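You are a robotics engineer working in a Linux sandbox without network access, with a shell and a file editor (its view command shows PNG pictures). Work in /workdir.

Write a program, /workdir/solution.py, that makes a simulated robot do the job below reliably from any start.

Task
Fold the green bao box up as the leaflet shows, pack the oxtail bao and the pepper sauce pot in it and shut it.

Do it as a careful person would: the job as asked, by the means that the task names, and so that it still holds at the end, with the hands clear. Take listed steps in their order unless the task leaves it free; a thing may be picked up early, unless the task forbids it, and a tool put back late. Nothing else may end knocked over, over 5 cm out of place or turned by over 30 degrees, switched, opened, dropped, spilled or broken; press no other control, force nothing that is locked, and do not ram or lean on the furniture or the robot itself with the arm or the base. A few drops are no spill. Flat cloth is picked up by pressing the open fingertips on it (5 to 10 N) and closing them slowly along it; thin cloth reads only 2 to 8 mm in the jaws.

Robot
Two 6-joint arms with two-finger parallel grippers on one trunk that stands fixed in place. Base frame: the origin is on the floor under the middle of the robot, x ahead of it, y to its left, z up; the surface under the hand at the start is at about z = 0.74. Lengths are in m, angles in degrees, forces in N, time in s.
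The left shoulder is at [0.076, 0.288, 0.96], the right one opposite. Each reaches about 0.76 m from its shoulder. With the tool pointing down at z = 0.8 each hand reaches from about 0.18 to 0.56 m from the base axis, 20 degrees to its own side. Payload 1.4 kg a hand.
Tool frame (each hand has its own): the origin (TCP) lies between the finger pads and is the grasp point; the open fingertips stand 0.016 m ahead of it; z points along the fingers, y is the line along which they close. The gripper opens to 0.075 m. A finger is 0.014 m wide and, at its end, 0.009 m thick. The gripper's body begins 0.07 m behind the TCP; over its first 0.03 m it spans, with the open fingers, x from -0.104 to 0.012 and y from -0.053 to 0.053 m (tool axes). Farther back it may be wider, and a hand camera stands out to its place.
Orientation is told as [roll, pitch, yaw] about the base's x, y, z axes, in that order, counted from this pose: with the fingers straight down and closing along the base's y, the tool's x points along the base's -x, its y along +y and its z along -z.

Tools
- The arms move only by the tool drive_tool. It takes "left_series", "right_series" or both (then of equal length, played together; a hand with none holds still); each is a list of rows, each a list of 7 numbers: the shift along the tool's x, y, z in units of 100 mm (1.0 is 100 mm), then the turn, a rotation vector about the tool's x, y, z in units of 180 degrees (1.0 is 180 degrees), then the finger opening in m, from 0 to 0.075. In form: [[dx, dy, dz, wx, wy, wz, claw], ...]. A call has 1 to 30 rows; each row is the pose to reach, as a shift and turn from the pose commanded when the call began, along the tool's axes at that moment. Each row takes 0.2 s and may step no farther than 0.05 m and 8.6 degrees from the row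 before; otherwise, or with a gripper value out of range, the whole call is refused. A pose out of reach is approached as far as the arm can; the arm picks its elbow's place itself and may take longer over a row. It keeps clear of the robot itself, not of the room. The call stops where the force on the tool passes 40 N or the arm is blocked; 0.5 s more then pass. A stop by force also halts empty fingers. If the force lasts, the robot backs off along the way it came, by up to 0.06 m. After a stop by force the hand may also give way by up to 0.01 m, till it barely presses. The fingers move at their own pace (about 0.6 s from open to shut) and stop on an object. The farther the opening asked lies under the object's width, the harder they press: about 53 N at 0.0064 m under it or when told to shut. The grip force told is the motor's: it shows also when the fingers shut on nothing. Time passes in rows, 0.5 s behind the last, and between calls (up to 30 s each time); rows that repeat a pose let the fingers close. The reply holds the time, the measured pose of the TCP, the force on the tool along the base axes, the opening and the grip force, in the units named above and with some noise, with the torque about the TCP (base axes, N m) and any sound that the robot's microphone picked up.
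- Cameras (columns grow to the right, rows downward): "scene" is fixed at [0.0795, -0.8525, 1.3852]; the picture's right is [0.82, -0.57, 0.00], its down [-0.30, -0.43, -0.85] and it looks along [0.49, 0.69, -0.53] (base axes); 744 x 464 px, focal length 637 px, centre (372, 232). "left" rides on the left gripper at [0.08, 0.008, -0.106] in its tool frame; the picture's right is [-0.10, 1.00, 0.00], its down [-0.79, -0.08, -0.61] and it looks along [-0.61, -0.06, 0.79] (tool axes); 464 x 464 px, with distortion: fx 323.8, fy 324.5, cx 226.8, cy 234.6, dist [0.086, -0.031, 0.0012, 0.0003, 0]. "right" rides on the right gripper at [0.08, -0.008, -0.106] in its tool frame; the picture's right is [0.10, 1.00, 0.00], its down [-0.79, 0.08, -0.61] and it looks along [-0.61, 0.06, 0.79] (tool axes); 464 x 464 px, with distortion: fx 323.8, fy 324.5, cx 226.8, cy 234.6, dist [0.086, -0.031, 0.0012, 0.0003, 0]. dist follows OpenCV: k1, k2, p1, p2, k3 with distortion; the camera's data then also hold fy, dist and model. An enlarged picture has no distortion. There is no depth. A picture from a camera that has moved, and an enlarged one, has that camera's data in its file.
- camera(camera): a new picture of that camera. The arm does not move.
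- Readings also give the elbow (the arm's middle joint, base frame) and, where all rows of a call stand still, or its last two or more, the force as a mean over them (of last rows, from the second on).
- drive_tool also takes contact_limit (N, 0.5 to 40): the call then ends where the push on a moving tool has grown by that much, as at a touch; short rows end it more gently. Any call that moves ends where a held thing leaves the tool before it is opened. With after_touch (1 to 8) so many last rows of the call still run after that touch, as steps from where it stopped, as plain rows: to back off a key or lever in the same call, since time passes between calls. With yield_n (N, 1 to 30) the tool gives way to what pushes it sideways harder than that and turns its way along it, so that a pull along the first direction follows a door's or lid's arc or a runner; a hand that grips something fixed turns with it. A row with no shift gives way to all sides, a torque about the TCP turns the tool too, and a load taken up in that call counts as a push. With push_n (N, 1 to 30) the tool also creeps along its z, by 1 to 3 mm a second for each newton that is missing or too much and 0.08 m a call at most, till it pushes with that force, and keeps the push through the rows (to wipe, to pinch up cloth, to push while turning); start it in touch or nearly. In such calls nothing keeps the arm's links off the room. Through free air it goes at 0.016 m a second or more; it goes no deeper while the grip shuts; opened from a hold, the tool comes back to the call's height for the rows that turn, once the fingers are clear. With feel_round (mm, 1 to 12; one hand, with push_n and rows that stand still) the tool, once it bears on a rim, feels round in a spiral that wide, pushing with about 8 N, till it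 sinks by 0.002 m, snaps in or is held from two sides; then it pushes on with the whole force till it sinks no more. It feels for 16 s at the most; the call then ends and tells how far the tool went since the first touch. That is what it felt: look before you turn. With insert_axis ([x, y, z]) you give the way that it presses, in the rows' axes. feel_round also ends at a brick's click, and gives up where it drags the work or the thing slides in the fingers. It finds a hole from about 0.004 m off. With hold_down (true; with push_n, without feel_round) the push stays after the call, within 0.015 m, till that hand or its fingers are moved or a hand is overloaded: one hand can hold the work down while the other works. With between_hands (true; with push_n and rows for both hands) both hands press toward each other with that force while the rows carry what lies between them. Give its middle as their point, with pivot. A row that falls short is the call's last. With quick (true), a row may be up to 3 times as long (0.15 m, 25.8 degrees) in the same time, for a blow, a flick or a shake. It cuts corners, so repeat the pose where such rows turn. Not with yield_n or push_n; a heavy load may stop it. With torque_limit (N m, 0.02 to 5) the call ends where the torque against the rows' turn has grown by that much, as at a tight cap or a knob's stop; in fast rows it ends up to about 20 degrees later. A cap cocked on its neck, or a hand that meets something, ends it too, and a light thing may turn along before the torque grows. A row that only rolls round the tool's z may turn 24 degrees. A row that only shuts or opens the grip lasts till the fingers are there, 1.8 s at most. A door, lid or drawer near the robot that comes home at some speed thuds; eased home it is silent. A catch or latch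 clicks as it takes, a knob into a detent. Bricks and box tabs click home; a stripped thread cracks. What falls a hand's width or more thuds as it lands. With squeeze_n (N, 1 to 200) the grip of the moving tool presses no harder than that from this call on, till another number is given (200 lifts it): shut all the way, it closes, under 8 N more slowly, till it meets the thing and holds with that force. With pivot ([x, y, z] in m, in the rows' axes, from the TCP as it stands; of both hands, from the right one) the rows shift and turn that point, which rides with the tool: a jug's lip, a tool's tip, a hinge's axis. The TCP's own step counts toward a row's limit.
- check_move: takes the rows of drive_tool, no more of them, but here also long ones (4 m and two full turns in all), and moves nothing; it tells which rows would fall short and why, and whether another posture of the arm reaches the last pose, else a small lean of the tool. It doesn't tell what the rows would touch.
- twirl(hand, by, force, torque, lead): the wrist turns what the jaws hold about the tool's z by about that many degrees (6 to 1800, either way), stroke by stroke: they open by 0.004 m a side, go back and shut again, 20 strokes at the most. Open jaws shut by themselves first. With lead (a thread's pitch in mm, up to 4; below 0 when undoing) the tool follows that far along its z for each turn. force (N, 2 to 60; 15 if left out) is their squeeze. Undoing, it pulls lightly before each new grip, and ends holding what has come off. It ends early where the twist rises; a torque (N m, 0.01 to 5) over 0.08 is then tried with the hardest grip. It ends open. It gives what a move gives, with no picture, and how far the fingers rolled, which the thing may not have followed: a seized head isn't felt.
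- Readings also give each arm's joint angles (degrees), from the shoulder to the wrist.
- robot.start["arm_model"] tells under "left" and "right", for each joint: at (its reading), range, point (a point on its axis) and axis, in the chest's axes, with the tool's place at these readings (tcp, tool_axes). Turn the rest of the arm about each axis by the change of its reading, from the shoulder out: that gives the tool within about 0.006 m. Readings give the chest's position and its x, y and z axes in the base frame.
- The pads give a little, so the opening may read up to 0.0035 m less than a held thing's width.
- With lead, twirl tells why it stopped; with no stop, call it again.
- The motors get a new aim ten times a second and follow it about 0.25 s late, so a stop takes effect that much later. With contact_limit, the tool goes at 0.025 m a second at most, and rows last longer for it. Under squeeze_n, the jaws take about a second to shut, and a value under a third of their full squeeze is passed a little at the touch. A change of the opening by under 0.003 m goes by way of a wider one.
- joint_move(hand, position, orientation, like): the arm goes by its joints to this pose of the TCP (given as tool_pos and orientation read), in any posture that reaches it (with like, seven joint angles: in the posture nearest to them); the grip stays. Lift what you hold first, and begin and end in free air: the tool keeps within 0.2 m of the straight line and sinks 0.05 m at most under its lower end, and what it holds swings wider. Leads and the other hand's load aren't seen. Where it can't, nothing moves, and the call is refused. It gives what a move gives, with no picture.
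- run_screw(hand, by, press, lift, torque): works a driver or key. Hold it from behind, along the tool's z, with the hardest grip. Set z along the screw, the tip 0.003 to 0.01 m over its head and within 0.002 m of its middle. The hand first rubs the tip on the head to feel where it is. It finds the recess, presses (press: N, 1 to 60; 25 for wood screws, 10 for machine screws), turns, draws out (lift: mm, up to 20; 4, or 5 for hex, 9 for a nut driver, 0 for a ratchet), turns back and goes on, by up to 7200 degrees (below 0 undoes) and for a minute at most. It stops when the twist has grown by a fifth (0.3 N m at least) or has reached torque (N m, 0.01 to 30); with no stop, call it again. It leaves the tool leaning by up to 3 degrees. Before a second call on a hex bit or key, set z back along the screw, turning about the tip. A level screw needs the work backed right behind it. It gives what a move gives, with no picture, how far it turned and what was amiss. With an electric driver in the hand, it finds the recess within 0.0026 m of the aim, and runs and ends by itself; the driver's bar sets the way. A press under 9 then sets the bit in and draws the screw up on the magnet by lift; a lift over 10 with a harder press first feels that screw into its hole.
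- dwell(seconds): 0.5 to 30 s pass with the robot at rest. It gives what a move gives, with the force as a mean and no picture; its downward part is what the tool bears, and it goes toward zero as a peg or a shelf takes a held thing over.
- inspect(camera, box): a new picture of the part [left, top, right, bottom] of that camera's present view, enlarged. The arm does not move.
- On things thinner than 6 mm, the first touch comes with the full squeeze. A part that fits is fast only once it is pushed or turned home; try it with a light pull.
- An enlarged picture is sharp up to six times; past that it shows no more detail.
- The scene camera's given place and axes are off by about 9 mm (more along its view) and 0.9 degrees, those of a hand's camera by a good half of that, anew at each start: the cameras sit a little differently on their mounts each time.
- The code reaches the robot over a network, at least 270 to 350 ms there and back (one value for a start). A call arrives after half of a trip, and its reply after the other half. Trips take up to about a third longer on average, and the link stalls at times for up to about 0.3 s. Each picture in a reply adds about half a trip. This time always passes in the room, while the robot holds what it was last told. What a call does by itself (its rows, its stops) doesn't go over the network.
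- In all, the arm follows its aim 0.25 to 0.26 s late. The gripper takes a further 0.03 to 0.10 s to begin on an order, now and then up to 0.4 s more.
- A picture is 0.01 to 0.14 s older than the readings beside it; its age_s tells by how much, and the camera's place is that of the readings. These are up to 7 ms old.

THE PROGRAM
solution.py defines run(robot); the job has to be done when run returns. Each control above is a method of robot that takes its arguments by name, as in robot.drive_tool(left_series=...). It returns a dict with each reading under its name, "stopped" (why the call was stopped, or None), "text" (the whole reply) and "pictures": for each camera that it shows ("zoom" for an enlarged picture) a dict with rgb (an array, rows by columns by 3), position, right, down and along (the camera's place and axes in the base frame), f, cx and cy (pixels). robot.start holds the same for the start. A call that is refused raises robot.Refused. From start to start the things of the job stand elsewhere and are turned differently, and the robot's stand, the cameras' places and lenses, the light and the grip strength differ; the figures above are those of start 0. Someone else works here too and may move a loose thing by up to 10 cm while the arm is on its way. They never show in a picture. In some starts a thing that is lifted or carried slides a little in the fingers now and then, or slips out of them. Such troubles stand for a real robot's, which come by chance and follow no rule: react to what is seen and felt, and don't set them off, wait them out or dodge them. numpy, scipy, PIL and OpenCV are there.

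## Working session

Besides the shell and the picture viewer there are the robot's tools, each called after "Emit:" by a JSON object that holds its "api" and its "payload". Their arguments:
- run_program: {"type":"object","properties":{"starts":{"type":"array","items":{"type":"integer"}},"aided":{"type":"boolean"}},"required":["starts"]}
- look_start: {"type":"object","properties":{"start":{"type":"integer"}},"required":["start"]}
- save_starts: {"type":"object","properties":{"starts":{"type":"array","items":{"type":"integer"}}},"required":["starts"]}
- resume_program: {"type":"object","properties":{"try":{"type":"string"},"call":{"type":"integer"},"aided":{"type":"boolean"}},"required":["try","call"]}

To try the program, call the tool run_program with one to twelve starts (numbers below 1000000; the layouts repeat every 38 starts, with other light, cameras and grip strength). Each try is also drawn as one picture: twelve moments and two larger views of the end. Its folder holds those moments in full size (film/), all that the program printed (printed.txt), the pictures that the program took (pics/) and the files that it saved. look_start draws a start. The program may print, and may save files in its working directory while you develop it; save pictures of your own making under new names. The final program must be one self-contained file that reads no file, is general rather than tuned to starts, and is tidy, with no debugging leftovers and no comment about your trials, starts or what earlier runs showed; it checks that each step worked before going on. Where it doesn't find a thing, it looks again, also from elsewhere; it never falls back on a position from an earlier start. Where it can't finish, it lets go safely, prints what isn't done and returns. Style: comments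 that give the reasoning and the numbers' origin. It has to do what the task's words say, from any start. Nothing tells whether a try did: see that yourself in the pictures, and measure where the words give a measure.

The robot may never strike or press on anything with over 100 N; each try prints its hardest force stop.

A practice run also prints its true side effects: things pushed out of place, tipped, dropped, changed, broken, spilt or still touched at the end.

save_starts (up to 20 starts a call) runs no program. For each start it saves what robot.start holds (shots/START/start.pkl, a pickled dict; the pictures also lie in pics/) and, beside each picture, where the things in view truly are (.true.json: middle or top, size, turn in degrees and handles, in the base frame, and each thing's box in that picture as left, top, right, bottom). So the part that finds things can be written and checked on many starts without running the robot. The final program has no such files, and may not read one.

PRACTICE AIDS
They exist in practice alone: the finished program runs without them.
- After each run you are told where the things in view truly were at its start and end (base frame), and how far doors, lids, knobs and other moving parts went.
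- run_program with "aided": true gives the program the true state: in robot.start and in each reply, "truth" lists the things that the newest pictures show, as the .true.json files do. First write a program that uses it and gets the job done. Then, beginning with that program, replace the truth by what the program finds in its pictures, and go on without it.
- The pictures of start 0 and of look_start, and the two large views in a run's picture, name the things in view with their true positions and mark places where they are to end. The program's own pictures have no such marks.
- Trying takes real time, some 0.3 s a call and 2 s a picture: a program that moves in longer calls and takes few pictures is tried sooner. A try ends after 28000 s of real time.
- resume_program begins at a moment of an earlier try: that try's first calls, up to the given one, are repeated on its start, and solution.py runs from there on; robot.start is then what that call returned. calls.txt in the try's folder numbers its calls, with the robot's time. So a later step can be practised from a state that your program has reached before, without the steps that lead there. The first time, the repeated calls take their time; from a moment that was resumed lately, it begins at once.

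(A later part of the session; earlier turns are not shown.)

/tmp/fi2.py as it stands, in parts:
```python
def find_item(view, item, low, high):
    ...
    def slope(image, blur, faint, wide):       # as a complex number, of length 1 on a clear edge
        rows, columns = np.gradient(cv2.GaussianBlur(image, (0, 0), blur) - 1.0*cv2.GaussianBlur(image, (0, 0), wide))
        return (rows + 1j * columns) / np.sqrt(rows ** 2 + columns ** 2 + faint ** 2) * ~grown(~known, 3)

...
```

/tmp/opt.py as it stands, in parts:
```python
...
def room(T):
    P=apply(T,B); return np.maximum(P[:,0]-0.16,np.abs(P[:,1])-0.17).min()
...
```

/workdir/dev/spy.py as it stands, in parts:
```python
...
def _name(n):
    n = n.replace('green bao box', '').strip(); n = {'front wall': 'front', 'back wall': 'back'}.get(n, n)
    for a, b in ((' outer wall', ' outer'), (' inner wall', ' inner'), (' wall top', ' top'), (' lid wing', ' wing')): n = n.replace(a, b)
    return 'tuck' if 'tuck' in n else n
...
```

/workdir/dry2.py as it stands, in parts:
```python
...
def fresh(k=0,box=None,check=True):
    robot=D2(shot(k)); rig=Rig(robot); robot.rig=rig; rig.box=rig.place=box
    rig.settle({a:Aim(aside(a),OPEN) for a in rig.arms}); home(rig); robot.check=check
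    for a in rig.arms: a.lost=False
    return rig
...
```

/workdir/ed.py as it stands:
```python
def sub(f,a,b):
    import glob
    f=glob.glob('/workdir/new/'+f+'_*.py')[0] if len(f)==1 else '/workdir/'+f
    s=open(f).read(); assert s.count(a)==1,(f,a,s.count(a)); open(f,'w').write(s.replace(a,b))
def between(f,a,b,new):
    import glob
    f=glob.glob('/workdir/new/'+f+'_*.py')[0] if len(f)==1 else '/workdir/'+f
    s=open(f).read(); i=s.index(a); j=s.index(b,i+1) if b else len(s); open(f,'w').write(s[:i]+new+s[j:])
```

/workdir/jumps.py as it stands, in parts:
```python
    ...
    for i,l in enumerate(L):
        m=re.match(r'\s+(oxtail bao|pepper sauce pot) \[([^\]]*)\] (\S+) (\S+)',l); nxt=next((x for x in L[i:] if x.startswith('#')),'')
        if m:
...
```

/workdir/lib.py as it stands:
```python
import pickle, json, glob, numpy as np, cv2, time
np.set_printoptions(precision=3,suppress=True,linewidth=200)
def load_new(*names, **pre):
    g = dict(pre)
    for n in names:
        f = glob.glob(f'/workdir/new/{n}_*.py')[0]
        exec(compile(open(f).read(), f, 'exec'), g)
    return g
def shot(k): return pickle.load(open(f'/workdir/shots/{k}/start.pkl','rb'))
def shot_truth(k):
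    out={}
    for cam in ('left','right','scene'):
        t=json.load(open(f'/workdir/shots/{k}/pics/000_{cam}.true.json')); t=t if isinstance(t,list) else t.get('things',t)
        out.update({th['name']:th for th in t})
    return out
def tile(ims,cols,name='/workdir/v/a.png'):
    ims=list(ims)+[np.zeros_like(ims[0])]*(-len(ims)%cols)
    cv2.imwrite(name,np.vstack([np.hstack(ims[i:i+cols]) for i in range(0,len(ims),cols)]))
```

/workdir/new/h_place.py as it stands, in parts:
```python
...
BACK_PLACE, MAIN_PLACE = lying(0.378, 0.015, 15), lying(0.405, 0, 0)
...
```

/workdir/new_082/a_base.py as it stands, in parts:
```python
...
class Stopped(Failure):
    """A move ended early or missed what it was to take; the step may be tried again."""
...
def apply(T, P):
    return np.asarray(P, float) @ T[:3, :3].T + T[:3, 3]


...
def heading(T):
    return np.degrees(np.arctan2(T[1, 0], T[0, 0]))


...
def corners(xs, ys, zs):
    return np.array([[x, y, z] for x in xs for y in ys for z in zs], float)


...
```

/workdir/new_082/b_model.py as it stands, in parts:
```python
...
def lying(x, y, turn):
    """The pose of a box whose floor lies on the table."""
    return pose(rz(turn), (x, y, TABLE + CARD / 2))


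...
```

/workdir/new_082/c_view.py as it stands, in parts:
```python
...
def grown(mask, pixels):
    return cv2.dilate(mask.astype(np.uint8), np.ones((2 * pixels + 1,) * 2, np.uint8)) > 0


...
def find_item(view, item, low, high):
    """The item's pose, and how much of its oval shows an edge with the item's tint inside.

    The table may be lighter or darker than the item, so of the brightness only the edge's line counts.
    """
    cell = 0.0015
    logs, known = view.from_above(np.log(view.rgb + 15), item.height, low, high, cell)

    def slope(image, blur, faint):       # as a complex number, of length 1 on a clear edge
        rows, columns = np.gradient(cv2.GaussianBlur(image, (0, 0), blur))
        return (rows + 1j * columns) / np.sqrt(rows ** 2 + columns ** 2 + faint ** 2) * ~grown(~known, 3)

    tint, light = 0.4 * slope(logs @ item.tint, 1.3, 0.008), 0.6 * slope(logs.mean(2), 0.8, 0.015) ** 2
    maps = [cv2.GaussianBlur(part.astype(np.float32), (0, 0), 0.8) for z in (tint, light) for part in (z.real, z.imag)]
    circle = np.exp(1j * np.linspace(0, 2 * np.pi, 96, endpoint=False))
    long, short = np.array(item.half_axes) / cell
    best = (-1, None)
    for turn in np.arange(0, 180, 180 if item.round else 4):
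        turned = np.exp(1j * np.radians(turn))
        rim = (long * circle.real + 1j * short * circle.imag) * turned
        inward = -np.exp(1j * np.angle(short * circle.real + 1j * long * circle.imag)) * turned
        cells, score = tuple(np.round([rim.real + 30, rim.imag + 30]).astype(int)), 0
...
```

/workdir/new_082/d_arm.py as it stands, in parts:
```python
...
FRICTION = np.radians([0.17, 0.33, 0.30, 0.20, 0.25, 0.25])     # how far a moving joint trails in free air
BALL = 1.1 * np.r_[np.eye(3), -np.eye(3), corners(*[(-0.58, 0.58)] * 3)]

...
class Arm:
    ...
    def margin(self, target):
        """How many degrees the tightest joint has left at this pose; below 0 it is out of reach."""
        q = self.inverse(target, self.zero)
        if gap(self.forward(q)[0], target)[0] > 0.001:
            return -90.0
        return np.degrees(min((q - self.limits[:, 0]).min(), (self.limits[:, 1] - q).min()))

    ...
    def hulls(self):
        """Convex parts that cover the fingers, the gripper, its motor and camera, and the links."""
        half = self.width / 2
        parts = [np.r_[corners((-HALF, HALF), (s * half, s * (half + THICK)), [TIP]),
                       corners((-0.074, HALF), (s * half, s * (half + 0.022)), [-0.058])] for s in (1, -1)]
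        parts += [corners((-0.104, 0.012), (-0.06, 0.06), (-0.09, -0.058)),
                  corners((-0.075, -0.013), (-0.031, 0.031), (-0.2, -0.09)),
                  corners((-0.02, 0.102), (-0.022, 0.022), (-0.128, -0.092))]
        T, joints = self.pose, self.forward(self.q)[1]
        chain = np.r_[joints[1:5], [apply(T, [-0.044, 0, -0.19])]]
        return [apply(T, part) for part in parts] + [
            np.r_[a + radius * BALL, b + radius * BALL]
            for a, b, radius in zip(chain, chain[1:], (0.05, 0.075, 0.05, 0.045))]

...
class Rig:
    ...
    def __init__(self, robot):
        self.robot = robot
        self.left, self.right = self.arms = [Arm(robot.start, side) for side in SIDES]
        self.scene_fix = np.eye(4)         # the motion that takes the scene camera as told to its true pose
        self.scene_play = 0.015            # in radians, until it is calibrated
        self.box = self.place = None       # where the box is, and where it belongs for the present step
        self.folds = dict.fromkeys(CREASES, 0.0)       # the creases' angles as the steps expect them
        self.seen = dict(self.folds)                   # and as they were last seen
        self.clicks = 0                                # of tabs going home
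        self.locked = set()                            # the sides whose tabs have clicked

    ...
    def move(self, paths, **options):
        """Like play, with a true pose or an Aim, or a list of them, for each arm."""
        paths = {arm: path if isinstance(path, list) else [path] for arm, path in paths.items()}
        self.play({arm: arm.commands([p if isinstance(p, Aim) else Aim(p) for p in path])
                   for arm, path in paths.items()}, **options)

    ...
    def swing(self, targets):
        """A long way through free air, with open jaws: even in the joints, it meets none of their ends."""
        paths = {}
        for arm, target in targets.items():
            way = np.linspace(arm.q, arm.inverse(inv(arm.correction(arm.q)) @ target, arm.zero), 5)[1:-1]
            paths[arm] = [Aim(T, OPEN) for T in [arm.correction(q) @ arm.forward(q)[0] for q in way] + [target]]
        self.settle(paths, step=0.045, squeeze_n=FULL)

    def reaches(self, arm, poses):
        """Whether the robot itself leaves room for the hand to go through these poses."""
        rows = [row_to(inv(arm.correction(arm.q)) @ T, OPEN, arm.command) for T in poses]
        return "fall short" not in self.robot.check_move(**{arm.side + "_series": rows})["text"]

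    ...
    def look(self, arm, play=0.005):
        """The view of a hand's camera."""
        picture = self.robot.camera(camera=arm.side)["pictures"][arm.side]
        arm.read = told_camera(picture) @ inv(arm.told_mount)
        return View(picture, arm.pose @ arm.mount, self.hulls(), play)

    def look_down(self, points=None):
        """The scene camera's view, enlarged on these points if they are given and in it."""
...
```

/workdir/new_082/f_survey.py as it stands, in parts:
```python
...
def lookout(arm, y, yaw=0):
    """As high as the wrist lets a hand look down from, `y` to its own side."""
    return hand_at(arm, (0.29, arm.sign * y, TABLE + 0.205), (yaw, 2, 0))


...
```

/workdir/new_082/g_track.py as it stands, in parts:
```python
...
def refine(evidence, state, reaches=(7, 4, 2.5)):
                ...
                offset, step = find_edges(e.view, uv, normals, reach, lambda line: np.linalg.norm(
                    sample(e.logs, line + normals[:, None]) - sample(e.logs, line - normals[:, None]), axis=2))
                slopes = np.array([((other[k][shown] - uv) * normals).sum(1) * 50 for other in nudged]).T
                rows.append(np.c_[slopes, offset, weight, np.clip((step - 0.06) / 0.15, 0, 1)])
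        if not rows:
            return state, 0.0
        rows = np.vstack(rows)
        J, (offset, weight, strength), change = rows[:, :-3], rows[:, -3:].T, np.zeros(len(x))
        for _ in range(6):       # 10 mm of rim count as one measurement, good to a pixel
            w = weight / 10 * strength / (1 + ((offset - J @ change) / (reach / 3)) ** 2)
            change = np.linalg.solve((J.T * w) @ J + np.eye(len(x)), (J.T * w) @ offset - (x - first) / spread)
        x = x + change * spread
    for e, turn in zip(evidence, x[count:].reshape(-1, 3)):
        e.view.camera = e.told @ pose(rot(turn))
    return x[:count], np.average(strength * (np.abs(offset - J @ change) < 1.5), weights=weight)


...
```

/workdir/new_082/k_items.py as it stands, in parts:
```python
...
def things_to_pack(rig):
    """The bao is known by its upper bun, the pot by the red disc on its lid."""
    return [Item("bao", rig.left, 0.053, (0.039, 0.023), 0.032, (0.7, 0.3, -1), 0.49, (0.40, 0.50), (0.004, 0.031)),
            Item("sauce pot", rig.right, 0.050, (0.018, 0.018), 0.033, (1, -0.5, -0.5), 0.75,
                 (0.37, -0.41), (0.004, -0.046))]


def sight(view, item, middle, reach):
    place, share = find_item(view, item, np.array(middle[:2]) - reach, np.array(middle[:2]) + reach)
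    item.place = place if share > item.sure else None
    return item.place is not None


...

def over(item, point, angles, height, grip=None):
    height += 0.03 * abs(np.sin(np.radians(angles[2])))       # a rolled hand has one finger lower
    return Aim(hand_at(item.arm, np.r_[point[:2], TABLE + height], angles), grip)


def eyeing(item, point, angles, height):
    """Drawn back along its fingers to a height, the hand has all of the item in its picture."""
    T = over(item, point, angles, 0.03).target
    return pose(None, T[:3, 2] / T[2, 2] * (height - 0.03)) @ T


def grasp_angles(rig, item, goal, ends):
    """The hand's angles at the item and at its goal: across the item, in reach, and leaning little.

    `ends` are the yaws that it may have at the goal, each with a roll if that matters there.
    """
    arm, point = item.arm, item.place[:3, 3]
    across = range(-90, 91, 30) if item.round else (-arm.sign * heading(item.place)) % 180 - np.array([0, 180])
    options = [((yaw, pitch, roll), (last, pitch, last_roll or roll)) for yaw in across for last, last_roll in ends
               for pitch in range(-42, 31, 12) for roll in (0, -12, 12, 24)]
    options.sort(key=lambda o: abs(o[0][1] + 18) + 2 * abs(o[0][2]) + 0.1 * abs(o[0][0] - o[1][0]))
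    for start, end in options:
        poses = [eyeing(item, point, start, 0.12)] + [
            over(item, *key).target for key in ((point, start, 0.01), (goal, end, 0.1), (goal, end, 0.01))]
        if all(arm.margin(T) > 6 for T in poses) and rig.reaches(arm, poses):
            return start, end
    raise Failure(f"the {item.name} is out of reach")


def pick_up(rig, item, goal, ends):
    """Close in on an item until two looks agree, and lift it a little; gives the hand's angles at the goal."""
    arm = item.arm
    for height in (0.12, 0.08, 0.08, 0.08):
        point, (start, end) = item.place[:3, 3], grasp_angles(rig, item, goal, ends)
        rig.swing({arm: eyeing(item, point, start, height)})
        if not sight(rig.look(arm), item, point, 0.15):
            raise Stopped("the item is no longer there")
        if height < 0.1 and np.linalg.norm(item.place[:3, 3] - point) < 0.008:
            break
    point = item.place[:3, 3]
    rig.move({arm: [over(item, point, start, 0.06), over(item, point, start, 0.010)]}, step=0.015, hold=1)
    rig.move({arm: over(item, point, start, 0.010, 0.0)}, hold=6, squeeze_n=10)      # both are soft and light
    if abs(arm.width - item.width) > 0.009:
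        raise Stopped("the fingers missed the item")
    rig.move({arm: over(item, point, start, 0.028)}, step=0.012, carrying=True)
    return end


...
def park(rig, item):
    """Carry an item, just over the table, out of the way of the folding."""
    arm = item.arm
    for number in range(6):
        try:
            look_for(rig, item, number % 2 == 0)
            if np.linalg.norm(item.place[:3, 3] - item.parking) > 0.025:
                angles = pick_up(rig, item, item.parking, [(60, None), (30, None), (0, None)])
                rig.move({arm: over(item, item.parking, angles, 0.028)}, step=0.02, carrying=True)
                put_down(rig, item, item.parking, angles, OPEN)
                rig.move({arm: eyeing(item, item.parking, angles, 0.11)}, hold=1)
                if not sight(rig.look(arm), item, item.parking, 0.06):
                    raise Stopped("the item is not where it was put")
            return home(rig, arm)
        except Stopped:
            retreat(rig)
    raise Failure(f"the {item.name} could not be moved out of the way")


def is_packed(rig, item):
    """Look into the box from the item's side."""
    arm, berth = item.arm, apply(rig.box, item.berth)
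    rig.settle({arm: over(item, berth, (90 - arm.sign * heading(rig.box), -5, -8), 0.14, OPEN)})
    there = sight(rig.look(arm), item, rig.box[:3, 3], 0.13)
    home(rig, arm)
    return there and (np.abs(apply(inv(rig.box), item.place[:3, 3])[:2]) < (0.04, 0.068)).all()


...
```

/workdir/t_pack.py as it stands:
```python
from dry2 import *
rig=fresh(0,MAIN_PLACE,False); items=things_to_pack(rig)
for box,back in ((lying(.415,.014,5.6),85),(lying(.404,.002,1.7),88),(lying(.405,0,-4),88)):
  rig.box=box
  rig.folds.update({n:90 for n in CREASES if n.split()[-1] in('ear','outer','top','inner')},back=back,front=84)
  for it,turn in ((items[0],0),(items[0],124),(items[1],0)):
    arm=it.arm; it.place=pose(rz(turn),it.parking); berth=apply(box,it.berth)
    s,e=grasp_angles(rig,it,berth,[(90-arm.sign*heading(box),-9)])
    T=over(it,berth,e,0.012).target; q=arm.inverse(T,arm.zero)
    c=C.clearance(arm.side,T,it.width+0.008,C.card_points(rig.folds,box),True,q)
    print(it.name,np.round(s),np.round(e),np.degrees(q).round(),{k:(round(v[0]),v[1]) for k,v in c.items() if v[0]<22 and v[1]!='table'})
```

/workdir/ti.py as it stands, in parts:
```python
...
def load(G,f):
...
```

```bash
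cd /workdir; cp -r new new_083; python3 - <<'E'
from ed import *
between('c','    def slope(image, blur, faint):','    maps = [','''    def slope(image, blur, wide, faint):       # as a complex number, of length 1 on a clear edge
        rows, columns = np.gradient(cv2.GaussianBlur(image, (0, 0), blur) - cv2.GaussianBlur(image, (0, 0), wide))
        return (rows + 1j * columns) / np.sqrt(rows ** 2 + columns ** 2 + faint ** 2) * ~grown(~known, 3)

    tint, light = 0.4 * slope(logs @ item.tint, 1.3, 6, 0.008), 0.6 * slope(logs.mean(2), 0.8, 3, 0.01) ** 2
''')
sub('c','''of the brightness only the edge's line counts.
    """''','''of the brightness only the edge's line counts.
    Slopes as gentle as a shadow's are taken out.
    """''')
sub('d','''BALL = 1.1''','''HAND = [corners((-0.104, 0.012), (-0.06, 0.06), (-0.09, -0.058)),          # the gripper's body,
        corners((-0.075, -0.013), (-0.031, 0.031), (-0.2, -0.09)),         # its motor
        corners((-0.02, 0.102), (-0.022, 0.022), (-0.128, -0.092))]        # and its camera
BALL = 1.1''')
between('d','        parts += [corners((-0.104','        T, joints = self.pose','')
sub('d','return [apply(T, part) for part in parts] + [','return [apply(T, part) for part in parts + HAND] + [')
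between('k','def sight(','def over(','''def sight(view, item, middle, reach, doubt=0.8):
    """Look for an item round a point. Where it is expected, a share `doubt` of a sure sighting will do."""
    place, share = find_item(view, item, middle[:2] - reach, middle[:2] + reach)
    item.place = place if share > doubt * item.sure else None
    return item.place is not None


def views_of_side(rig, arm):
    """The scene camera's view and the hand's, with the hand in one place after another."""
    for y, yaw in ((0.36, 0), (0.3, -60), (0.16, 0), (0.36, 110)):
        yield rig.look_down()
        rig.swing({arm: lookout(arm, y, yaw)})
        yield rig.look(arm)


def look_for(rig, item):
    """Find an item on its hand's side of the table: the first sure sighting, or else the best of all."""
    middle, reach = np.array([0.43, item.arm.sign * 0.27]), np.array([0.34, 0.36])
    item.place, best = None, 0.75 * item.sure
    for view in views_of_side(rig, item.arm):
        place, share = find_item(view, item, middle - reach, middle + reach)
        share *= 0.8 ** sum(np.linalg.norm(place[:3, 3] - point) < 0.03 for point in item.missed)
        if share > best:
            item.place, best = place, share
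        if best > item.sure:
            break
    if item.place is None:
        raise Stopped(f"the {item.name} was not found")


''')
sub('k','''        self.place = None

''','''        self.place = None
        self.missed = []                          # places at which a close look did not find it

''')
sub('k','(0.7, 0.3, -1), 0.49,','(0.7, 0.3, -1), 0.48,'); sub('k','-0.5), 0.75,','-0.5), 0.7,')
between('k','def grasp_angles(','    point = item.place[:3, 3]\n    rig.move({arm: [over(item, point, start, 0.06)','''def room(poses):
    """How far the hand stays off the trunk, which fills x under 0.16 up to 0.17 to each side."""
    P = np.vstack([apply(T, np.vstack(HAND)) for T in poses])
    return np.maximum(P[:, 0] - 0.16, np.abs(P[:, 1]) - 0.17).min()


def grasp_angles(rig, item, goal, ends, like=None):
    """The hand's angles at the item and at its goal: across the item, in reach, and leaning little.

    `ends` are the yaws that it may have at the goal, each with a roll if that matters there.
    Angles once chosen (`like`) are kept as far as possible.
    """
    arm, point = item.arm, item.place[:3, 3]
    across = range(-90, 91, 30) if item.round else (-arm.sign * heading(item.place)) % 180 - np.array([0, 180])
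    options = []
    for start in itertools.product(across, range(-42, 31, 12), (0, -12, 12, 18)):
        yaw, pitch, roll = start
        poses = [eyeing(item, point, start, 0.12), over(item, point, start, 0.01).target]
        clear = room(poses)
        cost = abs(pitch + 18) + roll ** 2 / 6 + (
            3000 * max(0.012 - clear, 0) if like is None else 2 * np.abs(np.subtract(start, like)).sum())
        if clear > -0.008:
            options += [(cost + 0.1 * abs(yaw - last), poses, start, (last, pitch, last_roll or roll))
                        for last, last_roll in ends]
    for _, poses, start, end in sorted(options, key=lambda option: option[0]):
        poses = poses + [over(item, goal, end, height).target for height in (0.1, 0.01)]
        if all(arm.margin(T) > 6 for T in poses) and rig.reaches(arm, poses):
            return start, end
    raise Stopped(f"the {item.name} is out of reach")


def pick_up(rig, item, goal, ends):
    """Close in on an item until two looks agree, and lift it a little; gives the hand's angles at the goal."""
    arm, start = item.arm, None
    for height in (0.12, 0.08, 0.08, 0.08):
        point = item.place[:3, 3]
        start, end = grasp_angles(rig, item, goal, ends, start)
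        rig.swing({arm: eyeing(item, point, start, height)})
        if not sight(rig.look(arm), item, point, 0.15):
            item.missed.append(point)
            raise Stopped("the item is no longer there")
        if height < 0.1 and np.linalg.norm(item.place[:3, 3] - point) < 0.008:
            break
''')
sub('k','''    for number in range(6):
        try:
            look_for(rig, item, number % 2 == 0)''','''    for _ in range(6):
        try:
            look_for(rig, item)''')
sub('k','''    for number in range(6):
        try:
            if item.place is None:
                look_for(rig, item, number % 2 == 1)''','''    for _ in range(6):
        try:
            if item.place is None:
                look_for(rig, item)''')
sub('k','item, rig.box[:3, 3], 0.13)','item, rig.box[:3, 3], 0.13, 1)')
E
head -40 new/a_base.py; grep -n "class Stopped" -B3 -A4 new/a_base.py; grep -n "def attempt" -A28 new/*.py
```

```text
"""Fold the bao box as its leaflet shows, pack the bao and the sauce pot, and shut the lid.

The card springs back to about 0.55 of the angle that it was folded to, so every crease is folded
far past the right angle. The arms read their own place only to some degrees, so they are first
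calibrated on the flat blank. After each step a model of the blank is fitted to the pictures, and
the step is repeated where the fit shows that it did not take.
"""
import re
from itertools import product

import cv2
import numpy as np
from scipy.optimize import least_squares
from scipy.spatial import cKDTree
from scipy.spatial.transform import Rotation

TABLE = 0.74
UP = np.array([0, 0, 1.0])
DOWN = np.diag([-1.0, 1.0, -1.0])       # a tool's axes at orientation [0, 0, 0]


class Failure(Exception):
    """A step could not be done; the text says which."""


class Stopped(Failure):
    """A move ended early or missed what it was to take; the step may be tried again."""


# ---------------------------------------------------------------- poses (4 x 4, m and degrees)

def rot(vec):
    """Rotation matrix of a rotation vector in radians."""
    return cv2.Rodrigues(np.asarray(vec, float).reshape(3, 1))[0]


def rotvec(R):
    return Rotation.from_matrix(R).as_rotvec()


23-    """A step could not be done; the text says which."""
24-
25-
26:class Stopped(Failure):
27-    """A move ended early or missed what it was to take; the step may be tried again."""
28-
29-
30-# ---------------------------------------------------------------- poses (4 x 4, m and degrees)
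new/h_place.py:8:def attempt(rig, step, *arguments):
new/h_place.py-9-    """Run a step, bring both hands home however it ends, and look at the result."""
new/h_place.py-10-    try:
new/h_place.py-11-        step(rig, *arguments)
new/h_place.py-12-        home(rig)
new/h_place.py-13-    except Stopped:
new/h_place.py-14-        retreat(rig)
new/h_place.py-15-    see(rig)
new/h_place.py-16-
new/h_place.py-17-
new/h_place.py-18-def in_place(rig, slack=1.0):
new/h_place.py-19-    dx, dy = rig.box[:2, 3] - rig.place[:2, 3]
new/h_place.py-20-    return max(abs(dx) / 0.008, abs(dy) / 0.015, abs(heading(rig.box) - heading(rig.place)) / 3) < slack
new/h_place.py-21-
new/h_place.py-22-
new/h_place.py-23-def bring_to_place(rig, slack=1.0):
new/h_place.py-24-    for _ in range(8):
new/h_place.py-25-        if in_place(rig, slack) or rig.folds["lid"] > 15:       # a lid that is partly down bars the front wall
new/h_place.py-26-            return
new/h_place.py-27-        flaps_flat = max(rig.folds[side + " outer"] + rig.folds[side + " inner"] for side in SIDES) < 25
new/h_place.py-28-        attempt(rig, drag if flaps_flat else slide)
new/h_place.py-29-        slack = min(slack, 1.3)
new/h_place.py-30-    if not in_place(rig, 2):
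new/h_place.py-31-        raise Failure("the box could not be moved to where the hands reach it")
new/h_place.py-32-
new/h_place.py-33-
new/h_place.py-34-def repeat(rig, what, done, step, *arguments, tries=4):
new/h_place.py-35-    """Attempt a step until a look shows it done; the box is put back first if it has strayed."""
new/h_place.py-36-    for _ in range(tries):
```

```bash
cd /workdir; python3 - <<'E'
from ed import *
sub('k','itertools.product','product')
import json
for s in range(20):
    t={x['name']:x for c in ('scene','left','right') for x in json.load(open('shots/%d/pics/000_%s.true.json'%(s,c)))['things']}
    print(s,[ (t[n]['centre'][:2],t[n]['yaw']) if n in t else None for n in ('green bao box','oxtail bao','pepper sauce pot')])
E
python3 t_pack.py; cat dev/only0.py; cat > t_opt.py <<'E'
from dry2 import *
rig=fresh(0,MAIN_PLACE,False); items=things_to_pack(rig)
for it,ps in ((items[1],((0.206,-0.136,0),(0.19,-0.13,0),(0.2,-0.08,0),(0.2,-0.25,0),(0.59,-0.43,0),(0.62,-0.2,0),(0.3,-0.1,0))),(items[0],[(x,y,h) for x,y in ((0.28,0.2),(0.2,0.2),(0.62,0.48),(0.66,0.25)) for h in (0,45,90,135)])):
  for x,y,h in ps:
    it.place=lying(x,y,h)
    try: s,e=grasp_angles(rig,it,it.parking,[(60,None),(30,None),(0,None)]); s2,e2=grasp_angles(rig,it,it.parking,[(60,None),(30,None),(0,None)],s); print(x,y,h,np.round(s),np.round(e),s==s2)
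    except Failure as f: print(x,y,h,f)
E
python3 t_opt.py
```

```text
0 [([0.37, -0.074], -84.0), ([0.436, 0.278], 51.0), ([0.504, -0.331], -177.0)]
1 [([0.349, 0.079], -90.0), ([0.521, 0.306], -117.0), ([0.292, -0.232], 165.0)]
2 [([0.45, 0.201], -93.0), ([0.306, 0.426], -159.0), ([0.203, -0.131], -67.0)]
3 [([0.442, 0.118], -141.0), ([0.327, 0.333], 0.0), ([0.503, -0.383], -145.0)]
4 [([0.426, -0.018], -96.0), ([0.406, 0.343], -74.0), ([0.55, -0.415], -19.0)]
5 [([0.39, 0.144], -82.0), ([0.566, 0.375], -70.0), ([0.378, -0.193], -102.0)]
6 [([0.362, 0.111], -110.0), ([0.299, 0.465], 6.0), ([0.505, -0.122], 105.0)]
7 [([0.461, 0.032], -50.0), ([0.371, 0.298], -170.0), ([0.402, -0.215], -87.0)]
8 [([0.428, -0.002], -148.0), ([0.485, 0.289], -54.0), ([0.416, -0.32], -165.0)]
9 [([0.392, 0.109], -101.0), ([0.52, 0.366], -9.0), ([0.51, -0.288], -129.0)]
10 [([0.436, -0.034], -78.0), ([0.483, 0.356], -5.0), ([0.341, -0.236], -117.0)]
11 [([0.453, -0.028], -79.0), ([0.588, 0.203], 63.0), ([0.563, -0.352], 124.0)]
12 [([0.316, 0.012], -78.0), ([0.438, 0.339], -153.0), ([0.258, -0.293], -5.0)]
13 [([0.428, -0.012], -121.0), ([0.597, 0.315], 38.0), ([0.429, -0.342], -51.0)]
14 [([0.396, 0.047], -66.0), ([0.46, 0.339], 97.0), ([0.551, -0.406], 119.0)]
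15 [([0.378, 0.09], -94.0), ([0.308, 0.349], 149.0), ([0.505, -0.253], -60.0)]
16 [([0.45, 0.075], -58.0), ([0.39, 0.332], 7.0), ([0.415, -0.225], -126.0)]
17 [([0.394, -0.063], -122.0), ([0.534, 0.359], 162.0), ([0.417, -0.415], 165.0)]
18 [([0.389, 0.067], -50.0), ([0.488, 0.475], -33.0), ([0.501, -0.204], 36.0)]
19 [([0.42, 0.044], -92.0), ([0.358, 0.377], -159.0), ([0.558, -0.153], 156.0)]
bao [  0. -18.   0.] [ 84. -18.  -9.] [ 37.  38. 103.  19.  83. -45.] {'finger+1': (14, 'back'), 'finger-1': (5, 'front'), 'body': (5, 'front'), 'tip+1': (13, 'floor'), 'tip-1': (5, 'floor'), 'j6': (12, 'tuck')}
bao [ 56. -18.   0.] [ 84. -18.  -9.] [ 37.  38. 103.  19.  83. -45.] {'finger+1': (14, 'back'), 'finger-1': (5, 'front'), 'body': (5, 'front'), 'tip+1': (13, 'floor'), 'tip-1': (5, 'floor'), 'j6': (12, 'tuck')}
sauce pot [ 60 -18   0] [ 96. -18.  -9.] [ 37.  41.  98.  23.  80. -56.] {'finger+1': (7, 'front'), 'finger-1': (14, 'right inner'), 'body': (6, 'front'), 'tip+1': (7, 'floor'), 'tip-1': (14, 'floor'), 'j6': (7, 'tuck')}
bao [  0. -18.   0.] [ 88. -18.  -9.] [ 39.  38. 103.  20.  82. -47.] {'finger+1': (13, 'back'), 'finger-1': (5, 'front'), 'body': (5, 'front'), 'tip+1': (13, 'back'), 'tip-1': (5, 'floor'), 'j6': (3, 'tuck')}
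bao [ 56. -18.   0.] [ 88. -18.  -9.] [ 39.  38. 103.  20.  82. -47.] {'finger+1': (13, 'back'), 'finger-1': (5, 'front'), 'body': (5, 'front'), 'tip+1': (13, 'back'), 'tip-1': (5, 'floor'), 'j6': (3, 'tuck')}
sauce pot [ 60 -18   0] [ 92. -18.  -9.] [ 37.  38. 104.  20.  81. -52.] {'finger+1': (7, 'front'), 'finger-1': (14, 'back'), 'body': (6, 'front'), 'tip+1': (7, 'floor'), 'tip-1': (14, 'back'), 'j6': (0, 'tuck')}
bao [  0. -18.   0.] [ 94. -18.  -9.] [ 38.  39. 101.  21.  80. -53.] {'finger+1': (13, 'back'), 'finger-1': (5, 'front'), 'body': (5, 'front'), 'tip+1': (13, 'back'), 'tip-1': (5, 'floor'), 'j6': (0, 'tuck')}
bao [ 56. -18.   0.] [ 94. -18.  -9.] [ 38.  39. 101.  21.  80. -53.] {'finger+1': (13, 'back'), 'finger-1': (5, 'front'), 'body': (5, 'front'), 'tip+1': (13, 'back'), 'tip-1': (5, 'floor'), 'j6': (0, 'tuck')}
sauce pot [ 60 -18   0] [ 86. -18.  -9.] [ 37.  37. 106.  18.  83. -46.] {'finger+1': (7, 'front'), 'finger-1': (14, 'back'), 'body': (6, 'front'), 'tip+1': (7, 'floor'), 'tip-1': (14, 'back'), 'j6': (4, 'tuck')}
LAST_STAGE = 0
0.206 -0.136 0 [30  6 12] [30  6 12] True
0.19 -0.13 0 [30  6 12] [30  6 12] True
0.2 -0.08 0 [60 18 12] [60 18 12] True
0.2 -0.25 0 [ 60 -18   0] [ 60 -18   0] True
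0.59 -0.43 0 [  0 -18   0] [  0 -18   0] True
0.62 -0.2 0 [  0 -18   0] [  0 -18   0] True
0.3 -0.1 0 [ 60 -18   0] [ 60 -18   0] True
0.28 0.2 0 [  0. -18.   0.] [  0 -18   0] True
0.28 0.2 45 [-45.  -6.   0.] [ 0 -6  0] True
0.28 0.2 90 [ 90. -18.   0.] [ 60 -18   0] True
0.28 0.2 135 [ 45. -18.   0.] [ 60 -18   0] True
0.2 0.2 0 [ 0. -6.  0.] [ 0 -6  0] True
0.2 0.2 45 [135. -18.  12.] [ 60 -18  12] True
0.2 0.2 90 [-90.   6.   0.] [0 6 0] True
0.2 0.2 135 [ 45. -18.   0.] [ 60 -18   0] True
0.62 0.48 0 [  0. -30.   0.] [  0 -30   0] True
0.62 0.48 45 [-45. -30.   0.] [  0 -30   0] True
0.62 0.48 90 [-90. -18.  12.] [  0 -18  12] True
0.62 0.48 135 [ 45. -18. -12.] [ 60 -18 -12] True
0.66 0.25 0 [  0. -30.   0.] [  0 -30   0] True
0.66 0.25 45 [-45. -42.   0.] [  0 -42   0] True
0.66 0.25 90 [-90. -18.  18.] [  0 -18  18] True
0.66 0.25 135 [ 45. -30.   0.] [ 60 -30   0] True
```

```bash
cd /workdir; for s in 43 45 46 49 50; do echo "## $s"; grep -v "STAGE\|calib\|find_blank\| see \|item" runs/083_start$s/sum.txt | sed 's/ real=[0-9]*//; s/^#[0-9]* *//' | cut -c1-90 | tr '\n' '|'; echo; done; awk '/083_start50/,0' /tmp/s83.txt | sed -n 3,32p
```

```text
## 43
survey 17 (391,144,7.8) true (390,144,8.0) scene fix [0.009, 0.329]|drag  t=137|survey 17 (377,27,15.9) true (378,28,17.0) scene fix [0.009, 0.05]|raise_back  t=264|raise_back  t=303|overfold_back  t=352|drag  t=393|overfold_front  t=417|overfold_front  t=451|fold_ears right t=483|fold_ears left t=553|fold_side left t=624|lock_side:1488 None {'heard': 'click, click'}|fold_side right t=756|lock_side:1488 None {'heard': 'click, click'}|slide  t=947|fold_lid_flaps left t=970|fold_lid_flaps right t=1022|shut_lid  t=1069|DONE t=1106 cpu=198|
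## 45
survey 15 (458,35,40.6) true (461,32,40.0) scene fix [0.016, 0.653]|drag  t=130|drag  t=156|survey 16 (379,14,15.0) true (384,12,15.0) scene fix [0.016, 0.804]|raise_back  t=285|raise_back  t=324|overfold_back  t=374|drag  t=417|overfold_front  t=442|overfold_front  t=476|fold_ears right t=510|fold_ears left t=584|fold_side left t=658|lock_side:1488 None {'heard': 'click, click'}|fold_side right t=794|lock_side:1488 None {'heard': 'click, click'}|slide  t=994|fold_lid_flaps left t=1018|fold_lid_flaps right t=1072|shut_lid  t=1116|DONE t=1153 cpu=198|
## 46
survey 17 (427,-5,-58.3) true (428,-2,-57.0) scene fix [0.024, 1.025]|drag  t=143|drag  t=172|drag  t=196|drag  t=223|drag  t=249|survey 16 (375,13,14.6) true (378,21,15.0) scene fix [0.028, 1.051]|raise_back  t=373|raise_back  t=409|overfold_back  t=455|drag  t=493|overfold_front  t=515|overfold_front  t=549|fold_ears right t=580|fold_ears left t=650|fold_side left t=726|lock_side:1488 None {'heard': 'click, click'}|fold_side right t=858|lock_side:1488 None {'heard': 'click, click'}|slide  t=979|FAILED Failure('the bao is not packed') t=1173|RETREAT Failure('the bao is not packed')|
## 49
survey 17 (454,-37,9.9) true (453,-28,11.0) scene fix [0.009, 0.966]|drag  t=132|survey 17 (382,9,13.3) true (381,17,15.0) scene fix [0.009, 0.944]|raise_back  t=256|raise_back  t=290|overfold_back  t=340|drag  t=390|overfold_front  t=414|overfold_front  t=449|fold_ears right t=481|fold_ears left t=552|fold_side left t=622|lock_side:1488 None {'heard': 'click, click'}|fold_side right t=755|lock_side:1488 None {'heard': 'click, click'}|slide  t=911|slide  t=966|fold_lid_flaps left t=989|fold_lid_flaps right t=1040|shut_lid  t=1082|DONE t=1118 cpu=203|
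## 50
survey 19 (306,5,10.8) true (316,12,12.0) scene fix [0.024, 2.098]|drag  t=146|drag  t=172|survey 16 (379,13,13.8) true (391,25,15.0) scene fix [0.03, 2.375]|raise_back  t=308|raise_back  t=347|overfold_back  t=398|drag  t=441|overfold_front  t=469|overfold_front  t=505|fold_ears right t=538|fold_ears left t=610|fold_side left t=685|lock_side:1488 None {'heard': 'click, click'}|fold_side right t=821|lock_side:1488 None {'heard': 'click, click'}|slide  t=981|slide  t=1082|fold_lid_flaps left t=1105|fold_lid_flaps right t=1152|shut_lid  t=1194|DONE t=1232 cpu=218|
#85   see (305,5,10.8) lfe=-2 rfe=-3 ro=-2 ri=4 q94 | err 1.0 0.1 TRUE ri:0 7s
#85 drag  t=146 real=235
#93   see (381,15,11.9) li=4 ro=1 ri=-1 q92 | err 1.6 0.0 TRUE li:0 7s
#93 drag  t=172 real=282
#101   see (380,16,14.1) li=1 ro=-2 ri=4 q91 | err 1.7 0.2 TRUE ri:0 7s
#143 survey 16 (379,13,13.8) true (391,25,15.0) scene fix [0.03, 2.375]
#147   see (378,13,13.8) lw=-0 q93 | err 0.8 0.5 7s
#147 raise_back  t=308 real=530
#161   see (378,13,13.7) lbe=-2 li=4 lw=24 ro=0 ri=0 q91 | err 1.0 0.4 TRUE li:0 7s
#161 raise_back  t=347 real=610
#182   see (382,13,12.1) back=39 lbe=0 lw=2 rw=1 q87 | err 0.3 0.4 7s
#182 overfold_back  t=398 real=716
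#195   see (381,12,12.2) back=84 ri=3 q91 | err 0.6 0.3
#195 drag  t=441 real=788
#205   see (402,0,1.9) back=78 ro=0 ri=-0 q91 | err 0.4 0.4 TRUE li:0
#205 overfold_front  t=469 real=832
#220   see (405,1,3.4) front=31 lfe=2 li=1 rfe=3 q93 | err 0.5 0.4
#220 overfold_front  t=505 real=885
#231   see (406,1,3.6) front=85 lfe=-2 li=4 rfe=-2 q95 | err 0.1 0.6 TRUE li:0
#231 fold_ears right t=538 real=943
#237   see (407,1,4.2) lo=2 li=-2 q94 | err 0.8 0.2
#248   see (407,1,4.1) back=60 lo=-2 li=3 lw=-1 rbe=88 ri=3 q92 | err 0.2 0.3
#256   see (408,2,4.7) lo=0 li=-1 rfe=89 q93 | err 0.6 0.4
#262   see (409,2,4.9) lo=-2 li=4 lw=1 q92 | err 0.6 0.6
#262 fold_ears left t=610 real=1105
#268   see (405,3,4.8) li=1 ri=3 q93 | err 1.2 0.7
#279   see (405,3,4.8) lbe=89 ri=1 q95 | err 1.2 0.7
#287   see (406,3,4.6) lfe=90 ri=3 q94 | err 1.1 0.5
#293   see (407,3,4.3) rfe=89 ro=0 ri=0 q94 | err 0.7 0.5
#293 fold_side left t=685 real=1261
```

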